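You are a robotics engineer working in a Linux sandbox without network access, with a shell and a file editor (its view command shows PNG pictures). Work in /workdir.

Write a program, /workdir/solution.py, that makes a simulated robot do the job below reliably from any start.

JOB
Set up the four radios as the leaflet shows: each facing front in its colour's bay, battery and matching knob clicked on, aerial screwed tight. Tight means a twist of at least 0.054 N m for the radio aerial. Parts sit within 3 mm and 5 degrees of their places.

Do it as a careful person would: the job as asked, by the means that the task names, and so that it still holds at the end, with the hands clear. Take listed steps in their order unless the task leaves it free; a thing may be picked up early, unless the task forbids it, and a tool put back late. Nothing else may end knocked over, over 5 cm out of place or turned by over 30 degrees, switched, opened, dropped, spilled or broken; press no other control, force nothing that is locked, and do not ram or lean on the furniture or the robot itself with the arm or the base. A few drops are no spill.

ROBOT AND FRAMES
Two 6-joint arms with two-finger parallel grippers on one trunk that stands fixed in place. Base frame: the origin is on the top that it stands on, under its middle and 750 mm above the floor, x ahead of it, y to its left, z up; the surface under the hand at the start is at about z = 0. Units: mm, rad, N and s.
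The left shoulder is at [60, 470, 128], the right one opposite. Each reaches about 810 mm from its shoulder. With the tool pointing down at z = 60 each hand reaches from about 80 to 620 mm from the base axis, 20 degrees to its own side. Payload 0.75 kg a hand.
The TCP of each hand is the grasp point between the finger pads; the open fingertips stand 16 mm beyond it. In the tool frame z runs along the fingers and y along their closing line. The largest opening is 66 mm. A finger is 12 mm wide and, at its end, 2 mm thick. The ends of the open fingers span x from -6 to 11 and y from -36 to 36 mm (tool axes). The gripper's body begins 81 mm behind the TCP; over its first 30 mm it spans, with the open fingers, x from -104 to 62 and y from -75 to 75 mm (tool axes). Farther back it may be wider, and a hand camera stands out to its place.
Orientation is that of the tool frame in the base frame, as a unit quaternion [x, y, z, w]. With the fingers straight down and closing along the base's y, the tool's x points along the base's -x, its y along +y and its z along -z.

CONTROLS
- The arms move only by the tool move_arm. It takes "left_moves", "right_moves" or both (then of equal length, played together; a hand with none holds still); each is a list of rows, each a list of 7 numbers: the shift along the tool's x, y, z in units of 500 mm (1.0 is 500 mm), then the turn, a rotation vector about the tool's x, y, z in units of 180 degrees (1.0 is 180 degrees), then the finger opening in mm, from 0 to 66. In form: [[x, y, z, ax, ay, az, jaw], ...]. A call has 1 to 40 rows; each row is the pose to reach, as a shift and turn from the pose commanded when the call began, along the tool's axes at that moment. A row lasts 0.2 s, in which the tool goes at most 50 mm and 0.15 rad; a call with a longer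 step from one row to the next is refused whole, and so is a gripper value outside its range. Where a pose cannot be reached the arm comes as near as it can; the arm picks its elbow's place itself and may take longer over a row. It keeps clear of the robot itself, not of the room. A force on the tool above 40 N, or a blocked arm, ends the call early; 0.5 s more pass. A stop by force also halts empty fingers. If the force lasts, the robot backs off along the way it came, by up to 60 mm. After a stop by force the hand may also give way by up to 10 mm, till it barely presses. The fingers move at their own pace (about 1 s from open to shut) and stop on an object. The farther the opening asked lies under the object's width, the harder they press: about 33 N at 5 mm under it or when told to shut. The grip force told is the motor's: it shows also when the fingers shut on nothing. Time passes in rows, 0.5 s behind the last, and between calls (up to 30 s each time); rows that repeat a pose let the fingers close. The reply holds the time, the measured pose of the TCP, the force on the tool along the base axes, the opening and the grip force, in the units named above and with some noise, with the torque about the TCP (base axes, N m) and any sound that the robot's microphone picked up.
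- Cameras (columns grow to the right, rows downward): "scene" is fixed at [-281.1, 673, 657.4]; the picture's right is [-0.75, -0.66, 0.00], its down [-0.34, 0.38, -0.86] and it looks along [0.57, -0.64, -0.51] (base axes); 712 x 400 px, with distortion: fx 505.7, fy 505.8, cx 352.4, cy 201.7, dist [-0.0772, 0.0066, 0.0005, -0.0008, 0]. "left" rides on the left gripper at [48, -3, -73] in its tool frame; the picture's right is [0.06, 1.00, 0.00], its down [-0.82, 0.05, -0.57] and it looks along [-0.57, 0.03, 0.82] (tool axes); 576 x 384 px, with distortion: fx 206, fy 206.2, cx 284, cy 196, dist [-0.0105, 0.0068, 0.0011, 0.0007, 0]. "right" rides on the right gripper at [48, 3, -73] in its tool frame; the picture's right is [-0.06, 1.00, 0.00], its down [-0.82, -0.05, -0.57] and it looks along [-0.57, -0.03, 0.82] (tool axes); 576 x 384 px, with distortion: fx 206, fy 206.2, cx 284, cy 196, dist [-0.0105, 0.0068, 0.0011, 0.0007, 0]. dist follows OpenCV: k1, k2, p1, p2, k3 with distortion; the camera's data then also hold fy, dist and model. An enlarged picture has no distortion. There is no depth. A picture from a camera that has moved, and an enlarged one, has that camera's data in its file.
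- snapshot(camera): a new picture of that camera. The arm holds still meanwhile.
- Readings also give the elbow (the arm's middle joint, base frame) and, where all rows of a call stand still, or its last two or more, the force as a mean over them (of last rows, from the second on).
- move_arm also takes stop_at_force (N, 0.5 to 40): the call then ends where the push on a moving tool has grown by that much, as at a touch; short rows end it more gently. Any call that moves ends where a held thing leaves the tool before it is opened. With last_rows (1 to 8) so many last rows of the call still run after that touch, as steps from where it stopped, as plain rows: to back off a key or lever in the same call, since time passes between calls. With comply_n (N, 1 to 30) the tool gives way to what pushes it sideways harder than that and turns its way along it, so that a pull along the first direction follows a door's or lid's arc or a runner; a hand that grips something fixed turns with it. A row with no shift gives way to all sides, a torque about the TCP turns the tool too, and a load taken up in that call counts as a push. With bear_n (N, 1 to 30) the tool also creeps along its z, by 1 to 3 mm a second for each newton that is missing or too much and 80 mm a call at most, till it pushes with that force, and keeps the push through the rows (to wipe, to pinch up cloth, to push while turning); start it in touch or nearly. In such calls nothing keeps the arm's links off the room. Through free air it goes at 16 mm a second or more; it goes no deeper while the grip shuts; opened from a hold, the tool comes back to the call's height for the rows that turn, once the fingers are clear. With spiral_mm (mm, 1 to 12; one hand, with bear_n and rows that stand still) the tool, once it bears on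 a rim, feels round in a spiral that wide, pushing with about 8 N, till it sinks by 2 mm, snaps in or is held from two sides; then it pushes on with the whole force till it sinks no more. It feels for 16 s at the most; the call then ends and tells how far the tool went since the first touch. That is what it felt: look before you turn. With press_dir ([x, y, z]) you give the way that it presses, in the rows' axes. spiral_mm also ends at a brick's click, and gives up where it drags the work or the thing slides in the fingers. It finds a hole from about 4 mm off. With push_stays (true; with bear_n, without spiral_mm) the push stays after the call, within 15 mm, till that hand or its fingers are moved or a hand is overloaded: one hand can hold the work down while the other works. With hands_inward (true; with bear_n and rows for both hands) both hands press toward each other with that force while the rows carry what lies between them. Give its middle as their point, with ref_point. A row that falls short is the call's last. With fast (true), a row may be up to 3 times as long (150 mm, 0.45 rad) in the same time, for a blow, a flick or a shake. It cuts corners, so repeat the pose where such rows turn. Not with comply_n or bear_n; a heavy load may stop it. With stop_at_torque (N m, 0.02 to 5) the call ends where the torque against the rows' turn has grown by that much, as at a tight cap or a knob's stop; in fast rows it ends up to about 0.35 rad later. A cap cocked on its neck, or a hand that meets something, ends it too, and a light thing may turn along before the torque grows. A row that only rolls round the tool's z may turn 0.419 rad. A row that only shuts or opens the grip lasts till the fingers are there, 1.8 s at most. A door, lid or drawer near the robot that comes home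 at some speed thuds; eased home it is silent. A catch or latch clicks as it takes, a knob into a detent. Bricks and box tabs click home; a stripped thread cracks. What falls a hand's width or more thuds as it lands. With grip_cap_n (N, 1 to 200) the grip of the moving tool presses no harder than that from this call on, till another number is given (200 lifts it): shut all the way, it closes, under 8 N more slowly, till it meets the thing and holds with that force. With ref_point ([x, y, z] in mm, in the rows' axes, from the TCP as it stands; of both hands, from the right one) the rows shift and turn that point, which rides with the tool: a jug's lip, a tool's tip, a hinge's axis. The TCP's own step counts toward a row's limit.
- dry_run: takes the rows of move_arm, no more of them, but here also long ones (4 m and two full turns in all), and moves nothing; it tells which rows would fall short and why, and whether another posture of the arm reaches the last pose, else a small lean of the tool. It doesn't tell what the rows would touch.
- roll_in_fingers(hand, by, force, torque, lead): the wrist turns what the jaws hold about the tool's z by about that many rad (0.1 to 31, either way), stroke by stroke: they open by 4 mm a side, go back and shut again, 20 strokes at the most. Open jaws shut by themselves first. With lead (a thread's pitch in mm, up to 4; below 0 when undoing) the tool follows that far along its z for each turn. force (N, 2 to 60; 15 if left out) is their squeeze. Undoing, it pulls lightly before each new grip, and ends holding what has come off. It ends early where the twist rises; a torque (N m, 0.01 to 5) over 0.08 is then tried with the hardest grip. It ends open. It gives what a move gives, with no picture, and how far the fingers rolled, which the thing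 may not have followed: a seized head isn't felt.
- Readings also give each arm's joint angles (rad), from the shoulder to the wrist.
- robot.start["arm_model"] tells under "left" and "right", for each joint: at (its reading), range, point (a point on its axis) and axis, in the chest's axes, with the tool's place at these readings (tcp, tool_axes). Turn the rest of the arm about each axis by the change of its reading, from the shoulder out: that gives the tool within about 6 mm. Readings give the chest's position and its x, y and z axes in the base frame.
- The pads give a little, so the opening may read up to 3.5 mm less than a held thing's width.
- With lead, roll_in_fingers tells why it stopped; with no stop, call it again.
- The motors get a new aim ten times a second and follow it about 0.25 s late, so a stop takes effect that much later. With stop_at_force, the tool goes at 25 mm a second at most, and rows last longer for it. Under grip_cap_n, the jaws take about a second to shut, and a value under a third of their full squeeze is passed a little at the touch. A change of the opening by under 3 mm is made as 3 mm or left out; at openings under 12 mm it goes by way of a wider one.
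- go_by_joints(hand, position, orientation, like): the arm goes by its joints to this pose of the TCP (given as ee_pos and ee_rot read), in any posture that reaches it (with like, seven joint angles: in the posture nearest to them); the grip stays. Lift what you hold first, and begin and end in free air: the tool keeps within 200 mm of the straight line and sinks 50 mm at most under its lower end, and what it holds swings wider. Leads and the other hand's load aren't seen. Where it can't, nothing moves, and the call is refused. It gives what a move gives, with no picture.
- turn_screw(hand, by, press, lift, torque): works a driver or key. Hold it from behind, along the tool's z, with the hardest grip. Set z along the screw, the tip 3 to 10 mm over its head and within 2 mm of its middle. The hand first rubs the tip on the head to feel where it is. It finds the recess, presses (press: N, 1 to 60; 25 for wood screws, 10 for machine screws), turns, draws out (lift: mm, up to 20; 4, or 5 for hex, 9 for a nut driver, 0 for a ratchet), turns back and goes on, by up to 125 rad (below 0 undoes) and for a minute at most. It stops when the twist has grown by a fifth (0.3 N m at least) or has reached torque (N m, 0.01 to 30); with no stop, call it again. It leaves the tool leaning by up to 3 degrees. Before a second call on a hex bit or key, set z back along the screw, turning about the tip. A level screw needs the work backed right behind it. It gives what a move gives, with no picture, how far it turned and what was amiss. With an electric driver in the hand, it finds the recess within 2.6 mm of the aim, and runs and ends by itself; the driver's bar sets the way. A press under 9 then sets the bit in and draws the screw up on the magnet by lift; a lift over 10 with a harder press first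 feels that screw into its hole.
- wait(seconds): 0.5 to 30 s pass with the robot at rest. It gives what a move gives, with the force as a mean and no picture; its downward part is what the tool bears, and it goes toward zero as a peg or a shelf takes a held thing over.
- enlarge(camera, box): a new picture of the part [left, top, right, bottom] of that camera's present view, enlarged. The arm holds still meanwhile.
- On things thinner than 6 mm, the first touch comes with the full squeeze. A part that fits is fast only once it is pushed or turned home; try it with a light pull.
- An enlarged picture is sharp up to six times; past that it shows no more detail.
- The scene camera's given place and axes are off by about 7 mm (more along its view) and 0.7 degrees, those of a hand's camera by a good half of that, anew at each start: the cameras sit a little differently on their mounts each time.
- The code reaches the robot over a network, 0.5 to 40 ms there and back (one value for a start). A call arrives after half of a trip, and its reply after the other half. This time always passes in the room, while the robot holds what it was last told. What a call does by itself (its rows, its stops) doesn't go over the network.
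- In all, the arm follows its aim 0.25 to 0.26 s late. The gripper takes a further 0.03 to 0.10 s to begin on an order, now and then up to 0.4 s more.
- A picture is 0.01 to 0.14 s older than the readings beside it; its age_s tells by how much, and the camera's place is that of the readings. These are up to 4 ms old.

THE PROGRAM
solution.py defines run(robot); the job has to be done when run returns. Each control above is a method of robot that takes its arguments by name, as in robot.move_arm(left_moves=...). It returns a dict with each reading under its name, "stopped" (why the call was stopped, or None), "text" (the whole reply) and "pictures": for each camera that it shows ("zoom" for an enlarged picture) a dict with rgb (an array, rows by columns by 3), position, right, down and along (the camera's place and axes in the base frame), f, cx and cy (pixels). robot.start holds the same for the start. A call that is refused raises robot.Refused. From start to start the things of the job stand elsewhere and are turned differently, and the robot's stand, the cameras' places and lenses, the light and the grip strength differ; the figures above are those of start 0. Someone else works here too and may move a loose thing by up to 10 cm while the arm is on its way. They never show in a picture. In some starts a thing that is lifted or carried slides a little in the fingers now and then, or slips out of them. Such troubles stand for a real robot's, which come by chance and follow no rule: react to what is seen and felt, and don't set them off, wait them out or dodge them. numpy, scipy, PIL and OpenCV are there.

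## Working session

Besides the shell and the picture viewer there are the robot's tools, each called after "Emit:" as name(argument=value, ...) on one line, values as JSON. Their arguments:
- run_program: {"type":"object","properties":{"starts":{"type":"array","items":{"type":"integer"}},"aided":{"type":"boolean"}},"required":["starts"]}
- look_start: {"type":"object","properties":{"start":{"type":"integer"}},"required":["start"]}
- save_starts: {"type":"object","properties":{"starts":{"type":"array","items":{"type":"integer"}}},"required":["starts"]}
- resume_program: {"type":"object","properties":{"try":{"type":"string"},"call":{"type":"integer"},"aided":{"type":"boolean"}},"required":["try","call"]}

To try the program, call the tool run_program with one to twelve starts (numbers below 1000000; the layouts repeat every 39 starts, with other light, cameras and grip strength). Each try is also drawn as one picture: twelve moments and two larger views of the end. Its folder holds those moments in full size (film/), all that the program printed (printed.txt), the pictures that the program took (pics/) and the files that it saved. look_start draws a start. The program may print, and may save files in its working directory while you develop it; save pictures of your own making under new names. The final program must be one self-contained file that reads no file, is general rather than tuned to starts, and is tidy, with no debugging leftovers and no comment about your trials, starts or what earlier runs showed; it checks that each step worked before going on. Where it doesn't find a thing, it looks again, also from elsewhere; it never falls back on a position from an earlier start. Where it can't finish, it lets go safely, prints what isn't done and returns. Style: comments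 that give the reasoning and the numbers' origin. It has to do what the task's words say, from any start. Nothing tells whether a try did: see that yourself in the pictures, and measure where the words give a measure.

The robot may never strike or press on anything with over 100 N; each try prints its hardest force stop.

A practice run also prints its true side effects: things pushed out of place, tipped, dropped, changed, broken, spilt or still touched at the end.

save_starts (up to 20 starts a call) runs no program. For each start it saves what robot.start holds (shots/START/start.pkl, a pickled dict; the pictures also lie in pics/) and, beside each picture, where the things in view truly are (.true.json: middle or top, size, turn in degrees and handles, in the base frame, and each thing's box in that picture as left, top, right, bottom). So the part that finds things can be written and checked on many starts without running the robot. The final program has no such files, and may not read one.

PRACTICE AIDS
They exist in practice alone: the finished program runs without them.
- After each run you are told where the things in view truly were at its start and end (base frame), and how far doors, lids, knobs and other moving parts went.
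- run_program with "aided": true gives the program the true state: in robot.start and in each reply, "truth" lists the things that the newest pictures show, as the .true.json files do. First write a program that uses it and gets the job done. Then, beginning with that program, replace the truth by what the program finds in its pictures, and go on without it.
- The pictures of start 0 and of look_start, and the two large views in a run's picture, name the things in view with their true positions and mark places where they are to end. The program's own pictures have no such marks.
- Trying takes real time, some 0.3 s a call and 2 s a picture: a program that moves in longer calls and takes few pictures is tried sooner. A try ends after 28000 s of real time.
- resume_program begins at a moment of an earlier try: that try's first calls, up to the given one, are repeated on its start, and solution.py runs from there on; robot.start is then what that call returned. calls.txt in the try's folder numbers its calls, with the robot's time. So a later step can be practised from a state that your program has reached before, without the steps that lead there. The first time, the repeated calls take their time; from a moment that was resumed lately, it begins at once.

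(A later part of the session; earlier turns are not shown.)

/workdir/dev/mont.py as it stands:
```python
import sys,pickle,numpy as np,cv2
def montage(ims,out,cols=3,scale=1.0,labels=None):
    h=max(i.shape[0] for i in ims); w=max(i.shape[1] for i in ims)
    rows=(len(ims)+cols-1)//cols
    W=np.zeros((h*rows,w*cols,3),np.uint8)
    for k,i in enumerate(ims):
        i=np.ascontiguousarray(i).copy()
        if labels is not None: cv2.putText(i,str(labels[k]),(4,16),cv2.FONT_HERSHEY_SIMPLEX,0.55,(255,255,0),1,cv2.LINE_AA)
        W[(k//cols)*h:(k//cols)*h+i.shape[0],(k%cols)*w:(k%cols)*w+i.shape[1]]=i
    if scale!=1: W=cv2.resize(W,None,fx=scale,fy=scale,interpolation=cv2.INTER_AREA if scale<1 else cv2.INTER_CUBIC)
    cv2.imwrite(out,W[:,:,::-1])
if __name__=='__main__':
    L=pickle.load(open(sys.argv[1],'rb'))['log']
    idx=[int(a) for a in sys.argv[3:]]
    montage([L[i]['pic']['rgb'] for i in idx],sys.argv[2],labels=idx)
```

```bash
cd /workdir; cat src/e_job.py
```

```text
# ---------------------------------------------------------------- the job

class Fit:
    """How a kind of part is held and where it belongs on the part that carries it."""

    def __init__(self, centre, off_axis, closing, width, opening, seat, entry):
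        self.centre = np.array(centre, float)   # where the TCP goes, in the part's frame
        self.off_axis = off_axis                # that point's place along the tool's x
        self.closing = closing                  # tool yaws that put the pads on its faces; None if round
        self.width, self.opening = width, opening
        self.seat = seat
        self.entry = entry                      # height over the seat at which it first meets its carrier

    def grasp(self, yaw):
        return hand_down(self.centre, yaw) @ shift(x=-self.off_axis)


FITS = {
    # By the tower's front and back, clear of the button on its side.
    'radio': Fit((0, TOWER_Y, 88), PAD_X, (0, math.pi), 21.5, 36, None, CHARGER_TOP - BAY_FLOOR),
    # By its narrow sides, which stay free when it is home.
    'battery': Fit((0, 0, 88), PAD_X, (math.pi / 2, -math.pi / 2), 52, 63, shift(0, 12.0, 6.5), 35.5),
    # The fingertips end 3.5 mm over its foot.
    'knob': Fit((0, 0, 19.5), PAD_X, None, 16.5, 28, shift(*SHAFT, TOWER_TOP), SHAFT_TOP - TOWER_TOP),
    # Near the wrist's axis, for rolling, and with the fingertips higher than the knob beside it.
    'aerial': Fit((0, 0, 36), 1.0, None, 14, 26, shift(*STUD, TOWER_TOP), STUD_TOP - TOWER_TOP),
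}


def hand_points(opening):
    """Points on the fingers, the gripper's body and the camera, in the tool frame."""
    corners = finger_corners(opening)
    finger = np.concatenate([corners[:4] + f * (corners[4:] - corners[:4]) for f in np.linspace(0, 1, 9)])
    body = [(x, y, -81) for x in np.linspace(-104, 62, 12) for y in np.linspace(-75, 75, 11)]
    camera = [(x, y, -58) for x in (35, 50, 65) for y in (-22, 0, 22)]
    return np.r_[finger, finger * (1, -1, 1), body, camera]


class Job:
    def __init__(self, robot):
        self.robot = robot
        self.arms = [Arm(robot, 'right'), Arm(robot, 'left')]
        self.charger = Part('charger', CHARGER)
        self.parts = []         # everything whose place is known
        self.active = None      # the one arm that may be away from its resting place

    # ---- looking

    def snapshot(self, arm):
        return View(arm, self.robot.snapshot(camera=arm.side)['pictures'][arm.side])

    def enlarge(self, arm, box):
        return View(arm, self.robot.enlarge(camera=arm.side, box=[int(v) for v in box])['pictures']['zoom'])

    def zoom(self, arm, points, margin):
        """An enlarged picture that takes in these points and margin mm around them."""
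        lens = self.robot.start['pictures'][arm.side]
        size = np.array(lens['rgb'].shape[1::-1])
        seen = apply(inverse(arm.tool @ arm.eye()), points)
        depth = np.maximum(seen[:, 2:], 20)
        pixels = (lens['cx'], lens['cy']) + lens['f'] * seen[:, :2] / depth
        low, high = (pixels - lens['f'] * margin / depth).min(0), (pixels + lens['f'] * margin / depth).max(0)
        half = size / 2 * np.clip(np.max((high - low) / size), 1 / 6, 1)
        middle = np.clip((low + high) / 2, half, size - half)
        return self.enlarge(arm, np.r_[middle - half, middle + half])

    def view_pose(self, arm, target, distance, yaw, pitch=0.0, roll=0.0):
        """Tool pose that puts target into the band of the picture above the fingers."""
        R = hand_down(target, yaw)[:3, :3] @ turn((roll, pitch, 0))
        sight = turn(-6 * DEG * Y) @ Z
        return pose(R, target - R @ (arm.mount[:3, 3] + distance * sight))

    def look_from(self, arm, T):
        self.travel(arm, T)
        return self.snapshot(arm)

    def check_standing(self, arm, part):
        """Measures a part from where the hand is now. False if it is not about where it was."""
        view = self.zoom(arm, apply(part.T, part.shape.edges[:, :3]), 12)
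        yaws = (0,) if part.shape.is_round else (0, -5, 5, -10, 10)
        score, T = max((scan([view], part, part.T @ upright(0, 0, 0, yaw * DEG), lattice(9, 1), self.parts)
                        for yaw in yaws), key=lambda hit: hit[0])
        sighting = Sighting(view, part, T, spread(3, 1.2, 0.3, 4), self.parts)
        if score < 0.45 or sighting.support < 0.5:
            return False
        part.T = sighting.T
        return True

    def check_charger(self, arm, x):
        """Measures the charger around the place x on its long axis."""
        view = self.snapshot(arm)
        sighting = Sighting(view, self.charger, self.charger.T, spread(3, 1.2, 0.3, 1), self.parts, (4, 3, 2, 1, 1))
        if sighting.support < 0.55:
            return False
        view = self.zoom(arm, apply(sighting.T, [(x + dx, y, CHARGER_TOP) for dx in (-60, 60) for y in (-50, 50)]), 5)
        close = Sighting(view, self.charger, sighting.T, spread(1, 0.7, 0.2, 0.3), self.parts, (1.5, 1, 0.7, 0.7))
        self.charger.T = close.T if close.support > 0.55 else sighting.T
        return True

    def check_held(self, arm):
        """Measures how the part sits in the fingers. It can only have slid or swung between the pads."""
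        part = arm.held
        if arm.width < FITS[part.name].width - 6:
            raise Trouble(f'the {part} has slipped out')
        view = self.zoom(arm, apply(arm.tool @ part.in_hand, part.shape.edges[:, :3]), 6)
        slides = lattice(8, 1, view.tool[:3, 0], view.tool[:3, 2])
        best = Sighting(view, part, view.tool @ part.in_hand, spread(2, 2, 3, 3))
        if best.support < 0.7:
            for swing in (0, -5, 5, -10, 10, -16, 16, -24, 24):
                _, T = scan([view], part, view.tool @ pose(turn(swing * DEG * Y)) @ part.in_hand, slides)
                other = Sighting(view, part, T, spread(2, 2, 3, 3))
                if other.support > best.support + 0.05:
                    best = other
        if best.support < 0.4:
            raise Trouble(f'the {part} cannot be made out in the fingers')
        part.in_hand = inverse(view.tool) @ best.T

    # ---- survey

    def survey_charger(self, arm):
        """Finds the charger and calibrates the arm on it. Gives the sightings."""
        sightings = []

        def sight(view):
            guess = charger_from_labels(view)
            if guess is None and len(sightings) >= 3:
                guess = self.charger.T
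            if guess is not None:
                sighting = Sighting(view, self.charger, guess, spread(10, 10, 4, 4), reaches=(5, 4, 3, 2, 1, 1))
                if sighting.support > 0.6:
                    sightings.append(sighting)
                    if self.charger.T is None:
                        self.charger.T = upright(*sighting.T[:2, 3], 0, yaw_of(sighting.T))
                        self.parts.append(self.charger)
                    calibrate(arm, sightings, [self.charger] if arm is self.arms[0] else [])

        for x, y, yaw in ((255, 150, 180), (170, 150, 180), (340, 150, 180), (250, 60, 90), (250, 60, -90)):
            view = self.look_from(arm, self.view_pose(arm, (x, arm.sign * y, CHARGER_TOP), 340, yaw * DEG))
            if arm.mount_misfit is None:
                fingers = []
                for opening in (24, 66):
                    arm.grip(opening)
                    fingers.append(self.enlarge(arm, (200, 100, 380, 220)))
                calibrate_mount(arm, fingers)
                view.update()
            sight(view)
            if sightings:
                break
        else:
            raise Trouble('the charger was not found')
        # Views along it, from both sides, across it and leaning, so that every joint takes several angles.
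        for along, distance, yaw, pitch, roll in ((40, 250, 0, 0, 0), (20, 270, 0, -18, 0), (20, 260, 0, 12, -15),
                                                  (80, 240, 90, 0, 0), (60, 240, 180, 0, 0), (30, 270, 180, 10, 15)):
            middle, axis = apply(self.charger.T, (0, -8, CHARGER_TOP)), self.charger.T[:3, 0]
            target = middle + along * axis * np.sign(axis @ (arm.chain.shoulder - middle))
            yaw = yaw_of(self.charger.T) + (90 + yaw) * DEG
            sight(self.look_from(arm, self.view_pose(arm, target, distance, yaw, pitch * DEG, roll * DEG)))
        if len(sightings) < 4:
            raise Trouble(f'the {arm.side} arm could not be calibrated')
        return sightings

    def is_free(self, part, T):
        """Could the part stand at T without being inside another?"""
        axis = apply(T, np.outer(np.linspace(4, part.shape.height, 6), Z))
        return all(other.shape.distance(apply(inverse(other.T), axis)).min() > 4
                   for other in self.parts if other is not part and other.in_hand is None and other.name != 'board')

    def find(self, views, part, area, level=BOARD_TOP, spots=None, yaws=range(0, 360, 15)):
        """The best free place for the part in these views, as (score, pose); None if nothing fits."""
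        spots = spots or [s for s in likely_spots(views, part, area, level, 8) if self.is_free(part, shift(*s))][:3]
        hits = [hit for hit in search(views, part, spots, self.parts, yaws) if self.is_free(part, hit[1])]
        return hits[0] if hits and hits[0][0] > 0.58 else None

    def survey_board(self, arm, sightings):
        """Finds the parts on this arm's side, and calibrates it on them as well."""
        area = (120, 440, *sorted((arm.sign * 110, arm.sign * 520)))
        views, found = [], []

        def add(name, shape, colour=None, **hints):
            part = Part(name, shape, colour)
            part.buried = HOLDER_HEIGHT if colour is None else 0.0
            known = [p for p in (self.parts if colour else found) if (p.name, p.colour) == (name, colour)]
            hit = self.find(views, part, area, **hints) if len(known) < (1 if colour else 2) else None
            if hit:
                part.T = hit[1]
                found.append(part)
                self.parts.append(part)

        for stations in (((215, 310, 180), (340, 310, 180), (290, 240, 90), (290, 380, 90)),
                         ((180, 220, 150), (380, 220, 210), (180, 400, 210), (380, 400, 150))):
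            views += [self.look_from(arm, self.view_pose(arm, (x, arm.sign * y, 40), 310, arm.sign * yaw * DEG))
                      for x, y, yaw in stations]
            for name, shape in (('radio', RADIO), ('knob', KNOB)):
                for colour in COLOURS:
                    add(name, shape, colour)
            add('aerial', AERIAL)
            add('aerial', AERIAL)
            board = self.board_under([part for part in found if part.name == 'aerial'], views)
            for x in RING_X:
                if board is None:
                    add('battery', BATTERY)
                else:
                    holder = apply(board, (x + RING_TO_HOLDER[0], RING_Y + RING_TO_HOLDER[1], BOARD_TOP))
                    add('battery', BATTERY, spots=[holder], yaws=[yaw_of(board) / DEG])
            if len(found) >= 8:
                break
        for reaches in ((4, 3, 2, 1.5), (2, 1.5, 1)):
            more = [Sighting(view, part, part.T, spread(3, 2, 0.7, 3), self.parts, reaches)
                    for view in views for part in found]
            movable = found + ([self.charger] if arm is self.arms[0] else [])
            calibrate(arm, sightings + [s for s in more if s.support > 0.6], movable)
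        board = self.board_under([part for part in found if part.name == 'aerial'], views)
        if board is not None:
            self.parts.append(Part('board', BOARD, T=board))

    @staticmethod
    def board_under(aerials, views):
        """A board's pose from the two aerials in its rings; the wood tells on which side of them it lies."""
        if len(aerials) != 2 or abs(np.linalg.norm(aerials[0].T[:2, 3] - aerials[1].T[:2, 3]) - np.ptp(RING_X)) > 6:
            return None
        a, b = (aerial.T[:2, 3] for aerial in aerials)
        boards = [upright(*(a + b) / 2, 0, math.atan2(*way[::-1])) @ shift(-np.mean(RING_X), -RING_Y)
                  for way in (b - a, a - b)]

        def wood(T):
            seen = [(view, view.pixels(apply(T, lattice(100, 10) + BOARD_TOP * Z))) for view in views]
            return np.mean(np.concatenate([view.sample(view.tint('wood'), pixels[None])[0][view.shows(pixels)]
                                           for view, pixels in seen] + [[0]]))

        return max(boards, key=wood)

    def find_again(self, arm, part):
        """Looks for a part that is not where it was, first around that place, then everywhere."""
        raise Trouble(f'the {part} was not found again')

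    # ---- moving about

    def safe_height(self):
        tops = [part.T[2, 3] + part.shape.height for part in self.parts if part.in_hand is None]
        return max(tops + [BOARD_TOP + RADIO.height]) + 22     # the tool may sag by 10 mm on the way

    def raised(self, arm, T):
        return shift(z=max(0.0, self.safe_height() - apply(T, arm.tip())[2])) @ T

    def move(self, arm, T, pace=35.0):
        if not arm.move(T, pace):
            raise Trouble(f'the {arm.side} arm was stopped on its way')

    def rise(self, arm):
        above = self.raised(arm, arm.tool)
        if above[2, 3] - arm.tool[2, 3] > 10:
            self.move(arm, above, 20)

    def rest(self, arm):
        self.rise(arm)
        self.move(arm, hand_down((280, arm.sign * 430, 290), math.pi))

    def travel(self, arm, T):
        """Up, across over everything, and down to T. The other arm is sent out of the way first."""
        if self.active not in (None, arm):
            self.rest(self.active)
        self.active = arm
        self.rise(arm)
        above = self.raised(arm, T)
        self.move(arm, above)
        if above[2, 3] - T[2, 3] > 1:
            self.move(arm, T, 20)

    def clearance(self, T, opening, ignore):
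        """The least gap between the hand at T, or on its way down there, and the things around."""
        points = apply(T, hand_points(opening))
        points = np.concatenate([points + z * Z for z in (0, 25, 50)])
        gaps = [part.shape.distance(apply(inverse(part.T), points)).min()
                for part in self.parts if part not in ignore and part.name != 'board']
        return min(gaps + [np.linalg.norm(points[:, :2], axis=1).min() - 60])      # the robot's own mast

    def hand_poses(self, arm, part, T, ignore=()):
        """The ways for this arm to hold the part at T: (merit, tool pose in the part's frame)."""
        fit, ways = FITS[part.name], []
        for yaw in fit.closing or np.arange(0, 360, 15) * DEG:
            tool = T @ fit.grasp(yaw)
            if arm.can_reach(tool):
                ways.append((min(self.clearance(tool, fit.opening, [part, *ignore]), 12), fit.grasp(yaw)))
        return ways

    # ---- taking and putting

    def seat_of(self, part, carrier):
        if part.name == 'radio':
            return carrier.T @ shift(BAY_X[COLOURS.index(part.colour)], BAY_Y, BAY_FLOOR)
        return carrier.T @ FITS[part.name].seat

    def choose_grasp(self, arm, part, goal):
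        """The tool's pose in the part's frame: clear of its neighbours, and within the wrist's range at goal."""
        ways = []
        for merit, grasp in self.hand_poses(arm, part, part.T):
            if part.shape.is_round or arm.can_reach(goal @ grasp):
                roll = abs(arm.joints_for(part.T @ grasp)[5])
                # A battery's pocket shows only to a camera behind the radio.
                ways.append((merit - 0.5 * roll + 2 * (part.name == 'battery' and grasp[1, 0] > 0), grasp))
        if not ways:
            raise Trouble(f'the {part} is out of reach')
        return max(ways, key=lambda way: way[0])[1]

    def pick(self, arm, part, goal):
        fit = FITS[part.name]
        grasp = self.choose_grasp(arm, part, goal)
        over = part.shape.height - (fit.centre[2] - FINGERTIP)      # lifts the fingertips to its top
        arm.jaw = 66.0
        self.travel(arm, shift(z=over + 22) @ part.T @ grasp)
        if not self.check_standing(arm, part):
            self.find_again(arm, part)
            return False
        arm.grip(fit.opening)
        T = self.levelled(part.T) @ grasp
        self.move(arm, shift(z=over + 8) @ T, 10)
        arm.nudge(arm.leaned(shift(z=over + 4) @ T), np.array([0.5, 0.5, 2, DEG, DEG, DEG]))
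        self.move(arm, shift(z=9) @ T, 10)
        arm.glide(T, 0.6)
        arm.grip(0)
        if not fit.width - 5 < arm.width < fit.width + 2:
            arm.grip(fit.opening)
            raise Trouble(f'the fingers missed the {part}')
        arm.held, part.in_hand = part, inverse(arm.tool) @ part.T
        self.move(arm, shift(z=HOLDER_HEIGHT + 8) @ arm.tool, 6)
        part.buried = 0.0
        self.check_held(arm)
        return True

    @staticmethod
    def levelled(T):
        return upright(*T[:3, 3], yaw_of(T))

    def release(self, arm):
        part = arm.held
        part.T, part.in_hand, arm.held = arm.tool @ part.in_hand, None, None
        arm.grip(FITS[part.name].opening)
        self.move(arm, shift(z=part.T[2, 3] + part.shape.height + 22 - apply(arm.tool, arm.tip())[2]) @ arm.tool, 10)
        arm.grip(66)

    def holding_at(self, arm, T, yaw=None):
        """The tool pose that puts the held part at T. A round part is turned to give the tool that yaw."""
        tool = T @ inverse(arm.held.in_hand)
        if yaw is not None:
            tool = T @ upright(0, 0, 0, yaw - yaw_of(tool)) @ inverse(arm.held.in_hand)
        return tool

    def lower(self, arm, seat, force):
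        """Lowers the held part until it bears with that force. Gives its height over the seat then."""
        def gap():
            return apply(arm.tool, arm.tip())[2] - seat[2, 3]

        free = arm.force[2]
        for _ in range(30):
            if arm.force[2] - free > force or gap() < -3:
                break
            if not (arm.bear(5) if arm.force[2] - free > 9 else arm.sink(2.5 if gap() < 8 else 4)):
                break
        return gap()

    def put_down(self, arm, T, yaw):
        part = arm.held
        self.travel(arm, shift(z=22) @ self.holding_at(arm, T, yaw))
        self.check_held(arm)
        arm.glide(shift(z=4) @ self.holding_at(arm, T, yaw), 1.5)
        self.lower(arm, T, 3)
        self.release(arm)
        part.T = upright(*part.T[:2, 3], T[2, 3], yaw_of(part.T))

    def check_carrier(self, arm, part, carrier):
        if carrier is self.charger:
            return self.check_charger(arm, BAY_X[COLOURS.index(part.colour)])
        return self.check_standing(arm, carrier)

    def insert(self, arm, part, carrier):
        fit, yaw = FITS[part.name], None
        if part.shape.is_round:
            # With the camera before the radio, the part shows against the grey battery.
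            yaws = [yaw_of(carrier.T) + a * DEG for a in (-90, -110, -70, -130, -50)]
            yaw = next(a for a in yaws if abs(arm.joints_for(self.holding_at(arm, self.seat_of(part, carrier), a))[5]) < ROLL_LIMIT)

        def over(height, back=0.0):
            return shift(z=height) @ self.holding_at(arm, self.seat_of(part, carrier) @ shift(y=back), yaw)

        if part.name == 'battery':
            self.travel(arm, over(TOWER_TOP + 6, 6))
            self.check_held(arm)
            self.check_carrier(arm, part, carrier)
            self.move(arm, over(fit.entry + 20, 4), 12)
        else:
            self.travel(arm, over(fit.entry + 20))
        self.check_held(arm)
        if not self.check_carrier(arm, part, carrier):
            raise Trouble(f'the {carrier} is not where it was')
        for _ in range(6):
            arm.glide(over(fit.entry + 8), 0.5)
            self.check_held(arm)
            self.check_carrier(arm, part, carrier)
            if arm.glide(over(fit.entry + 2), 0.6):
                arm.clicked = False
                gap = self.lower(arm, self.seat_of(part, carrier), {'radio': 10, 'aerial': 5}.get(part.name, 28))
                if gap < fit.entry - 3 or part.name == 'aerial':
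                    break
            self.move(arm, over(fit.entry + 17), 8)
        if part.name == 'aerial':
            for _ in range(3):
                r = self.robot.roll_in_fingers(hand=arm.side, by=15, force=15, torque=0.07, lead=1.0)
                arm.take_readings(r)
                arm.forget_command()
                print([l for l in r['text'].split('\n') if not l.startswith(('left_', 'right_', 'chest'))], arm.tool[:3, 3], arm.force)
                if 'rose' in r['text'] or r['stopped']:
                    break
        self.release(arm)
        part.home = carrier
        part.T = self.seat_of(part, carrier)
        self.check_standing(arm, part)
        self.check_carrier(arm, part, carrier)

    def handover_spot(self, part):
        """A free place on the table where both arms can take the part: (pose, tool yaw for each arm)."""
        best = None
        for x, y in itertools.product(range(130, 381, 15), range(-150, 151, 15)):
            room = min(other.shape.distance(apply(inverse(other.T), [(x, y, 5)]))[0]
                       for other in self.parts if other is not part) - (12 if part.shape.is_round else 35)
            far = max(arm.stretch(shift(x, y) @ FITS[part.name].grasp(0)) for arm in self.arms)
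            if room > 8 and far < STRETCH - 5:
                merit = min(room, 60) - 0.3 * max(0, far - 540)
                if best is None or merit > best[0]:
                    best = merit, (x, y)
        if best is None:
            raise Trouble('there is no room to hand a part over')
        return upright(*best[1], 0, math.pi / 2)

    def route(self, part, carrier):
        """The arm that takes the part next and the one that will fit it, with the cost of that."""
        grasp, seat = FITS[part.name].grasp(0), self.seat_of(part, carrier)
        taker = min(self.arms, key=lambda arm: arm.stretch(part.T @ grasp))
        fitter = min(self.arms, key=lambda arm: arm.stretch(seat @ grasp))
        for arm in (fitter, taker):
            far = max(arm.stretch(part.T @ grasp), arm.stretch(shift(z=5) @ seat @ grasp))
            if far < STRETCH - 2:
                return arm, arm, far
        return taker, fitter, 2 * STRETCH

    def install(self, part, carrier):
        for _ in range(4):
            taker, fitter, _ = self.route(part, carrier)
            if taker is fitter:
                if self.pick(taker, part, self.seat_of(part, carrier)):
                    self.insert(taker, part, carrier)
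                    return
            else:
                spot = self.handover_spot(part)
                if self.pick(taker, part, spot):
                    yaw = None
                    if part.shape.is_round:
                        yaw = yaw_of(spot @ max(self.hand_poses(taker, part, spot), key=lambda way: way[0])[1])
                    self.put_down(taker, spot, yaw)

    def run(self):
        for arm in self.arms:
            self.rest(arm)
        for arm in self.arms:
            self.survey_board(arm, self.survey_charger(arm))
        radios = [part for part in self.parts if part.name == 'radio']
        for name in FITS:
            parts = [part for part in self.parts if part.name == name]
            if name == 'radio':
                pairs = [(part, self.charger) for part in parts]
            elif name == 'knob':
                pairs = [(part, radio) for part in parts for radio in radios if radio.colour == part.colour]
            else:
                pairs = min((list(zip(parts, order)) for order in itertools.permutations(radios)),
                            key=lambda pairs: sum(self.route(*pair)[2] ** 2 for pair in pairs))
            for part, carrier in pairs:
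                self.install(part, carrier)
        self.rest(self.active)


def run(robot):
    Job(robot).run()
```

```bash
cd /workdir; cat dev/hook.py dev/lib.py dev/show.py dev/build.sh; ls runs/011_start0; wc runs/011_start0/log.txt
```

```text
# ---- DEV HOOK
import pickle as _pk, traceback as _tb
np.set_printoptions(suppress=True,linewidth=200,precision=1)
_LOG=open('log.txt','w')
def L(*a): _LOG.write(f'[{len(REC.log)}] '+' '.join(str(x) for x in a)+'\n');_LOG.flush()
class _Rec:
    def __init__(s,robot): s._r=robot;s.start=robot.start;s.Refused=robot.Refused;s.log=[]
    def __getattr__(s,n):
        f=getattr(s._r,n)
        def g(**k):
            r=f(**k);s.log.append((n,k,r))
            odd=[l for l in r.get('text','').split('\n') if n not in('snapshot','enlarge') and not l.startswith(('left_','right_','chest','time_s','left joints','right joints','stops so'))]
            if odd: L('  !!',n,odd)
            return r
        return g
NOTES=[]
def _tw(T): v=to_twist(T);return np.r_[v[:3],v[3:]/DEG]
def _wrap(cls,name,after):
    f=getattr(cls,name)
    def g(s,*a,**k):
        r=f(s,*a,**k);after(s,r,*a,**k);return r
    setattr(cls,name,g)
def _v(s,r,arm,pic): s.idx=len(REC.log)-1
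_wrap(View,'__init__',_v)
def _s(s,r,view,part,guess,doubt,others=(),*a,**k):
    if hasattr(JOB,'working'):
        NOTES.append(dict(idx=view.idx,side=view.arm.side,cal=view.arm.cal.copy(),white=view.arm.white,q=view.q,width=view.width,name=part.name,colour=part.colour,buried=part.buried,T=s.T,guess=guess,doubt=doubt,support=s.support,held=part.in_hand is not None,
          others=[(o.name,o.colour,o.T.copy(),None if o.in_hand is None else o.in_hand.copy()) for o in others if o is not part]))
        L('    sight',len(NOTES)-1,part,'held' if part.in_hand is not None else '',f'sup {s.support:.2f} n {s.count}','d',_tw(inverse(view.tool@part.in_hand if part.in_hand is not None else part.T)@s.T) if part.T is not None else '')
_wrap(Sighting,'__init__',_s)
_wrap(Arm,'glide',lambda s,r,goal,*a:L('    glide',r,s.miss(goal)[:3],s.miss(goal)[3:]/DEG))
for _n in('sink','bear'): _wrap(Arm,_n,lambda s,r,d,_n=_n:L('     ',_n,d,'tip',apply(s.tool,s.tip()),'F',s.force,'w',s.width))
_wrap(Job,'lower',lambda s,r,*a:L('   lower gap',round(r,1)))
_wrap(Job,'pick',lambda s,r,arm,part,*a:L('  picked',r,arm.side,part,'w',arm.width,None if part.in_hand is None else part.in_hand[:3,3]))
_wrap(Job,'survey_board',lambda s,r,arm,*a:L('survey',arm.side,arm.cal[:6]/DEG,arm.cal[6:9],arm.cal[9:12]/DEG,arm.cal[12:15],[(str(p),p.T[:2,3],round(yaw_of(p.T)/DEG)) for p in s.parts]))
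_inst=Job.install
def _install(s,part,carrier,*a):
    s.working=1;L('install',part,carrier);_inst(s,part,carrier,*a);L('  done',part,_tw(inverse(s.seat_of(part,carrier))@part.T))
Job.install=_install
def run(robot):
    global REC,JOB
    REC=_Rec(robot);JOB=Job(REC)
    try: JOB.run()
    except Exception: L(_tb.format_exc());print(_tb.format_exc()[-300:])
    finally: _pk.dump((robot.start,REC.log,NOTES),open('rec.pkl','wb'))
import pickle,sys,glob,os
sys.path.insert(0,'/workdir/dev')
from mont import montage
for _f in sorted(glob.glob('/workdir/src/*.py')): exec(compile(open(_f).read(),_f,'exec'))
np.set_printoptions(suppress=True,linewidth=220,precision=2)
def load(r): return pickle.load(open(f'/workdir/runs/{r}/rec.pkl','rb'))
class FakeRobot:
    def __init__(s,st): s.start=st
def draw(view,pts,col=(255,0,255),im=None,k=1):
    if im is None: im=cv2.resize(np.clip(view.image*150,0,255).astype(np.uint8),None,fx=k,fy=k,interpolation=cv2.INTER_CUBIC)
    for u,v in pts:
        if -5<u<view.size[0]+5 and -5<v<view.size[1]+5: cv2.circle(im,(int(round(((u+.5)*k-.5)*16)),int(round(((v+.5)*k-.5)*16))),9,col,-1,cv2.LINE_AA,4)
    return im
def overlay(view,items,others=(),k=1):
    im=draw(view,[],k=k)
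    for part,T in items:
        P=view.outline(part,T,others)[0];draw(view,view.pixels(apply(T,P)),im=im,k=k)
    return im
def truth_of(st,log):
    th={}
    for r in [st]+[l[2] for l in log]:
        for t in r.get('truth') or []: th.setdefault((t['name'],round(t['centre'][0]/20),round(t['centre'][1]/20)),t)
    return list(th.values())
SH=dict(radio=RADIO,battery=BATTERY,knob=KNOB,aerial=AERIAL,charger=CHARGER,board=BOARD)
def revive(st,log,n):
    arm=Arm(FakeRobot(st),n['side']);arm.cal=n['cal'];arm.white=n['white'];arm.q=n['q'];arm.width=n['width']
    v=View(arm,list(log[n['idx']][2]['pictures'].values())[0]);p=Part(n['name'],SH[n['name']],n['colour'],n['T']);p.buried=n['buried']
    O=[]
    for a,c,T,h in n['others']: o=Part(a,SH[a],c,T);o.in_hand=h;O.append(o)
    return v,p,O
from lib import *
st,log,notes=load(sys.argv[1]);ims=[]
for i in sys.argv[2:]:
    v,p,O=revive(st,log,notes[int(i)]);ims.append(overlay(v,[(p,p.T)],O))
montage(ims,'pics/a.png',labels=sys.argv[2:],scale=0.85 if len(ims)>3 else 1)
#!/bin/bash
cd /workdir; cat src/*.py "$@" > solution.py; python -m py_compile solution.py && wc -l solution.py
calls.txt
film
film.png
log.txt
pics
printed.txt
rec.pkl
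solution.py
  534  7517 37998 runs/011_start0/log.txt
```

View /workdir/runs/011_start0/film.png

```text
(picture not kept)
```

```bash
cd /workdir; sed -n 1,150p runs/011_start0/log.txt | cut -c1-220
```

```text
[29] survey right [-0.   0.5 -1.1 -0.9 -1.6  0.9] [ 0.  -0.1  0.9] [ 0.  -0.1 -0. ] [-4.8  5.   1. ] [('charger', array([267. , -42.3]), -97), ('red radio', array([ 375.9, -426.8]), -90), ('green radio', array([ 391.9, -
[56] survey left [-0.4 -0.1 -0.6  2.5  0.3  0.9] [13.6  4.2  0.2] [-0.6  0.3  0. ] [-3.4  0.8 -9.4] [('charger', array([267. , -42.3]), -97), ('red radio', array([ 375.9, -426.8]), -90), ('green radio', array([ 391.9, -3
[56] install red radio charger
[59]     sight 0 red radio  sup 0.95 n 215 d [-0.2  0.3  1.6  0.1 -0.  -0.1]
[66]     glide True [0.2 0.1 0.5] [-0.5  0.1 -0.2]
[69]     sight 1 red radio held sup 0.97 n 202 d [ 0.5  0.5  0.2  0.6 -0.1  0.1]
[69]   picked True right red radio w 20.8 [ 1.5  9.9 87.1]
[73]     sight 2 red radio held sup 0.95 n 202 d [-0.1  0.  -0.1  0.   0.1 -0. ]
[76]     glide True [ 0.7 -0.8 -1.7] [-0.4 -0.8  0.1]
[77]       sink 2.5 tip [129.3  45.8   4.8] F [0.3 0.7 0. ] w 20.8
[78]       sink 2.5 tip [129.4  46.2   4.1] F [0.  1.7 0.7] w 20.8
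[79]       sink 2.5 tip [130.3  46.4   1.7] F [-0.7  0.4  1.2] w 20.8
[80]       sink 2.5 tip [130.2  46.5  -0.1] F [0.3 0.7 2.7] w 20.8
[80]    lower gap -0.1
[88]     sight 3 red radio  sup 0.93 n 216 d [-1.3 -0.4  0.4 -0.2  0.   0.1]
[95]     glide True [ 0.5  0.2 -0.2] [ 0.  -0.4  0.3]
[98]     sight 4 red radio held sup 0.91 n 204 d [-0.5  0.2  0.3 -0.1 -0.1  0.1]
[98]   picked True left red radio w 20.8 [ 2.6 -8.  86.7]
[102]     sight 5 red radio held sup 0.95 n 204 d [ 0.1  0.1  0.2  0.   0.1 -0. ]
[103]     sight 6 charger  sup 1.00 n 105 d [-0.5  0.5  0.6 -0.   0.  -0. ]
[104]     sight 7 charger  sup 1.00 n 96 d [-0.6  0.4  0.6 -0.  -0.   0. ]
[108]     glide False [-0.2  0.7 -0.6] [-0.3 -0.2 -0.5]
[109]     sight 8 red radio held sup 0.92 n 204 d [ 0.  0. -0.  0. -0.  0.]
[110]     sight 9 charger  sup 0.99 n 100 d [ 0.1  0.5  0.1 -0.  -0.  -0. ]
[111]     sight 10 charger  sup 0.99 n 92 d [-0.   0.4  0.   0.  -0.  -0. ]
[113]     glide False [ 1.3 -0.8  0.3] [-0.5 -0.3  0. ]
[116]     glide True [-0.3 -0.4 -1.2] [-0.4 -0.4  0.1]
[117]     sight 11 red radio held sup 0.93 n 204 d [ 0.  0. -0.  0. -0.  0.]
[118]     sight 12 charger  sup 1.00 n 100 d [ 0.5 -0.3  0.1 -0.  -0.  -0. ]
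[119]     sight 13 charger  sup 1.00 n 92 d [ 0.2 -0.1 -0.   0.  -0.1 -0. ]
[121]     glide False [-0.6  0.3 -2. ] [-0.9 -0.9  0.1]
[123]     glide False [-0.8  1.2 -0.6] [-0.2  0.3 -0.1]
[124]     sight 14 red radio held sup 0.93 n 204 d [0. 0. 0. 0. 0. 0.]
[125]     sight 15 charger  sup 1.00 n 102 d [-0.  -0.2  0.1 -0.  -0.  -0. ]
[126]     sight 16 charger  sup 0.99 n 94 d [-0.1 -0.3  0.   0.  -0.   0. ]
[128]     glide False [-0.  -0.7 -0.8] [-0.2  0.5 -0.2]
[132]     glide False [-0.6 -1.   1.4] [-1.1 -1.2  0.1]
[133]     sight 17 red radio held sup 0.93 n 204 d [-0.  0. -0.  0.  0. -0.]
[134]     sight 18 charger  sup 1.00 n 99 d [0.3 0.5 0.2 0.  0.  0. ]
[135]     sight 19 charger  sup 0.99 n 93 d [ 0.2  0.3  0.2  0.  -0.   0. ]
[136]     glide False [-0.4 -0.9 -2.4] [-1.2 -1.3  0. ]
[139]     glide True [ 0.2  0.1 -0.1] [0.  0.2 0. ]
[140]     sight 20 red radio held sup 0.92 n 204 d [ 0.  0.  0.  0. -0.  0.]
[141]     sight 21 charger  sup 1.00 n 101 d [ 0.3  0.   0.2 -0.   0.  -0. ]
[142]     sight 22 charger  sup 1.00 n 92 d [ 0.2 -0.1  0.1  0.  -0.  -0. ]
[144]     glide False [-0.7  0.9 -2.4] [ 0.4  0.5 -0.1]
[147]     glide True [-0.1  0.4 -2.7] [-0.3 -0.4 -0.1]
[148]     sight 23 red radio held sup 0.94 n 204 d [-0.  0. -0.  0.  0. -0.]
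[149]     sight 24 charger  sup 0.99 n 101 d [ 0.   0.2 -0.   0.  -0.  -0. ]
[150]     sight 25 charger  sup 1.00 n 92 d [-0.1  0.1 -0.1  0.  -0.   0. ]
[153]     glide True [ 0.1 -0.3 -2.9] [-1.1 -0.7 -0.1]
[154]       sink 4 tip [296.7  71.   38.2] F [ 0.2  0.3 -0.5] w 20.8
[155]       sink 4 tip [298.   69.4  35.3] F [-0.5 -1.5  4.2] w 20.8
[156]       sink 4 tip [298.4  68.6  35. ] F [-1.   0.1 13.9] w 20.8
[156]    lower gap 22.5
[161]     sight 26 red radio  sup 0.96 n 186 d [-0.1 -0.1  0.3 -0.1  0.2 -0.2]
[162]     sight 27 charger  sup 0.95 n 130 d [ 0.  -0.2  0.  -0.  -0.  -0.1]
[163]     sight 28 charger  sup 0.99 n 118 d [-0.1 -0.5  0.  -0.  -0.1 -0. ]
[163]   done red radio [ 0.1  0.3  0.4 -0.   0.2 -0.2]
[163] install green radio charger
[167]     sight 29 green radio  sup 0.90 n 215 d [-0.6 -0.1  0.9  0.  -0.   0.3]
[174]     glide False [-0.   0.7 -0.1] [-0.2 -0.5 -0.2]
[177]     sight 30 green radio held sup 0.91 n 203 d [-0.5  0.6  0.3 -0.3  0.1 -0.1]
[177]   picked True right green radio w 20.8 [ 1.8 -9.6 87.5]
[181]     sight 31 green radio held sup 0.90 n 203 d [-0.   0.   0.1  0.   0.1 -0. ]
[182]     sight 32 charger  sup 1.00 n 108 d [ 0.4  0.5 -0.4  0.  -0.  -0. ]
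[183]     sight 33 charger  sup 1.00 n 87 d [ 0.3  0.3 -0.7  0.1 -0.   0. ]
[188]     glide False [-0.2  1.  -0. ] [-0.1 -0.6 -0. ]
[189]     sight 34 green radio held sup 0.92 n 202 d [ 0.  -0.1 -0.1 -0.  -0.   0. ]
[190]     sight 35 charger  sup 1.00 n 109 d [ 0.3  0.2 -0.   0.   0.  -0. ]
[191]     sight 36 charger  sup 1.00 n 81 d [ 0.2 -0.  -0.2  0.   0.   0. ]
[193]     glide False [-0.7 -0.1 -1. ] [-0.4 -0.5  0.1]
[196]     glide True [ 0.2  0.  -3. ] [ 0.9 -0.1  0.1]
[197]     sight 37 green radio held sup 0.93 n 202 d [ 0.  -0.   0.  -0.  -0.   0.1]
[198]     sight 38 charger  sup 1.00 n 110 d [-0.1  0.5  0.4  0.   0.  -0. ]
[199]     sight 39 charger  sup 1.00 n 83 d [-0.2  0.3  0.3  0.   0.  -0. ]
[202]     glide False [ 0.3 -0.7 -4. ] [ 1.5 -0.4  0.1]
[204]     glide True [ 0.2 -0.3 -0.5] [-0.1 -0.5  0. ]
[205]     sight 40 green radio held sup 0.91 n 202 d [-0.   0.  -0.1  0.   0.  -0. ]
[206]     sight 41 charger  sup 0.98 n 108 d [ 0.1  0.1 -0.  -0.  -0.1 -0. ]
[207]     sight 42 charger  sup 1.00 n 83 d [-0.1 -0.2 -0.2  0.  -0.   0. ]
[209]     glide False [ 0.4  0.6 -1.1] [-0.4 -0.5  0.2]
[213]     glide False [ 0.3  1.1 -2.4] [1.2 0.1 0.1]
[214]     sight 43 green radio held sup 0.93 n 202 d [-0. -0.  0. -0. -0. -0.]
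[215]     sight 44 charger  sup 1.00 n 110 d [ 0.4  0.1  0.3  0.   0.  -0.1]
[216]     sight 45 charger  sup 1.00 n 82 d [ 0.2 -0.2  0.1  0.   0.  -0. ]
[219]     glide True [ 0.2 -0.4 -3.5] [ 1.7 -0.3  0.1]
[220]       sink 4 tip [277.6 -80.2  38.4] F [ 0.   0.1 -0.4] w 20.8
[221]       sink 4 tip [277.8 -79.7  35. ] F [-0.6 -0.3  6.6] w 20.8
[222]       sink 4 tip [278.  -79.8  34.9] F [ 0.3 -0.5 15.1] w 20.8
[222]    lower gap 22.6
[224]     glide False [ 0.8  0.4 -0.8] [-0.2 -0.3 -0.3]
[225]     sight 46 green radio held sup 0.92 n 202 d [-1.5 -0.1  0.1 -0.1  1.1  0.1]
[226]     sight 47 charger  sup 0.99 n 111 d [ 0.1  0.3 -0.  -0.  -0.  -0. ]
[227]     sight 48 charger  sup 1.00 n 82 d [-0.1  0.  -0.2  0.   0.   0. ]
[229]     glide False [-1.1  0.5 -2.4] [-1.2 -0.3 -0.2]
[233]     glide False [0.8 0.4 0.2] [ 1.6 -0.4  0.2]
[234]     sight 49 green radio held sup 0.91 n 202 d [-0.  -0.  -0.1 -0.   0.  -0. ]
[235]     sight 50 charger  sup 0.99 n 106 d [ 0.2  0.2  0.1  0.  -0.  -0. ]
[236]     sight 51 charger  sup 1.00 n 79 d [ 0.1  0.  -0.1  0.  -0.  -0. ]
[238]     glide True [-0.5 -0.2  3.2] [1.3 0.1 0. ]
[239]       sink 4 tip [276.8 -83.2  29.7] F [ 1.   3.4 -0.7] w 20.8
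[240]       sink 4 tip [277.2 -82.3  27.7] F [0.4 1.3 0. ] w 20.8
[241]       sink 4 tip [277.2 -82.1  24.9] F [ 1.   3.3 -0.4] w 20.8
[242]       sink 4 tip [277.3 -82.3  22.6] F [0.3 2.9 0.4] w 20.8
[243]       sink 4 tip [277.6 -82.2  20.7] F [-0.6  0.1  1.2] w 20.8
[244]       sink 4 tip [277.2 -81.9  18.4] F [-1.6 -0.9  1.1] w 20.8
[245]       sink 2.5 tip [277.2 -82.1  16. ] F [-0.9  0.8  0.7] w 20.8
[246]       sink 2.5 tip [277.4 -82.   14.2] F [-0.8  0.   0.6] w 20.8
[247]       sink 2.5 tip [277.3 -82.2  13. ] F [-0.1 -0.2  0.9] w 20.8
[248]       sink 2.5 tip [277.3 -82.2  12.6] F [-1.7 -2.9  2.5] w 20.8
[249]       sink 2.5 tip [277.6 -82.   12.4] F [-3.1 -4.7 13.9] w 20.8
[249]    lower gap 0.3
[253]     sight 52 green radio  sup 0.93 n 185 d [-0.5  0.6 -0.  -0.2  0.1 -0.1]
[254]     sight 53 charger  sup 1.00 n 257 d [ 0.2  0.2  0.3 -0.1 -0.1 -0. ]
[255]     sight 54 charger  sup 1.00 n 122 d [ 0.1 -0.   0.1 -0.1 -0.  -0. ]
[255]   done green radio [-0.6  0.5 -0.1 -0.1  0.1 -0.1]
[255] install yellow radio charger
[260]     sight 55 yellow radio  sup 0.98 n 217 d [ 0.7 -0.1  0.9  0.2  0.  -0.3]
[267]     glide False [-0.5 -0.6 -0.6] [0.2 0.  0.1]
[270]     sight 56 yellow radio held sup 0.96 n 204 d [ 0.6  0.7  0.6  0.5 -0.1  0. ]
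[270]   picked True left yellow radio w 20.8 [ 2.4 10.3 87.2]
[274]     sight 57 yellow radio held sup 0.97 n 204 d [-0.2 -0.   0.2 -0.  -0.   0.1]
[275]     sight 58 charger  sup 0.96 n 126 d [ 0.6 -0.8  0.1  0.  -0.  -0.1]
[276]     sight 59 charger  sup 1.00 n 97 d [ 0.7 -0.5 -0.   0.  -0.  -0. ]
[278]     glide False [-1.1  1.2 -2.2] [ 0.5  0.1 -0.1]
[279]     sight 60 yellow radio held sup 0.95 n 204 d [-0. -0. -0. -0.  0.  0.]
[280]     sight 61 charger  sup 0.95 n 125 d [ 0.2 -0.4  0.2 -0.   0.1 -0.1]
[281]     sight 62 charger  sup 1.00 n 99 d [ 0.3 -0.1  0.1 -0.   0.1 -0. ]
[284]     glide False [-0.6  0.6 -4. ] [0.4 0.2 0.1]
[289]     glide False [-0.9  0.1 -1.3] [-0.9 -0.1 -0.3]
[290]     sight 63 yellow radio held sup 0.97 n 204 d [-0. -0. -0. -0.  0.  0.]
[291]     sight 64 charger  sup 0.98 n 123 d [-0.3 -0.1 -0.1 -0.  -0.1 -0.1]
[292]     sight 65 charger  sup 0.99 n 100 d [-0.3  0.1 -0.2 -0.  -0.1  0. ]
[294]     glide False [ 0.6 -0.2 -1.8] [-1.6 -0.2 -0.1]
[296]     glide False [ 1.7 -0.4 -0.3] [-0.4 -0.5  0.2]
[297]     sight 66 yellow radio held sup 0.98 n 204 d [-0.  0.  0.  0. -0.  0.]
[298]     sight 67 charger  sup 0.97 n 121 d [ 0.1 -0.4  0.1  0.   0.  -0.1]
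[299]     sight 68 charger  sup 1.00 n 98 d [ 0.  -0.1 -0.   0.   0.  -0. ]
[301]     glide False [-0.8 -0.2  0.5] [ 0.1 -0.2 -0.1]
[305]     glide False [-0.1  0.6  0.9] [-0.9 -0.1 -0.5]
[306]     sight 69 yellow radio held sup 0.97 n 204 d [ 0.  -0.1 -0.1 -0.   0.   0. ]
[307]     sight 70 charger  sup 0.97 n 123 d [ 0.2 -0.3  0.2 -0.  -0.  -0.1]
[308]     sight 71 charger  sup 1.00 n 98 d [ 0.2  0.1  0.1 -0.  -0.   0. ]
[310]     glide True [ 0.2 -0.5 -0.5] [-1.7 -0.3 -0.4]
[311]       sink 4 tip [285.3  -6.7  35. ] F [ 0.2  1.6 -0.4] w 20.8
[312]       sink 4 tip [286.5  -6.7  33.5] F [-0.5  0.6  6.8] w 20.8
[313]       sink 4 tip [286.5  -6.8  33.3] F [-0.7  0.9 13.2] w 20.8
[313]    lower gap 21.5
[315]     glide True [0.3 0.2 0.4] [-0.1 -0.6  0.6]
```

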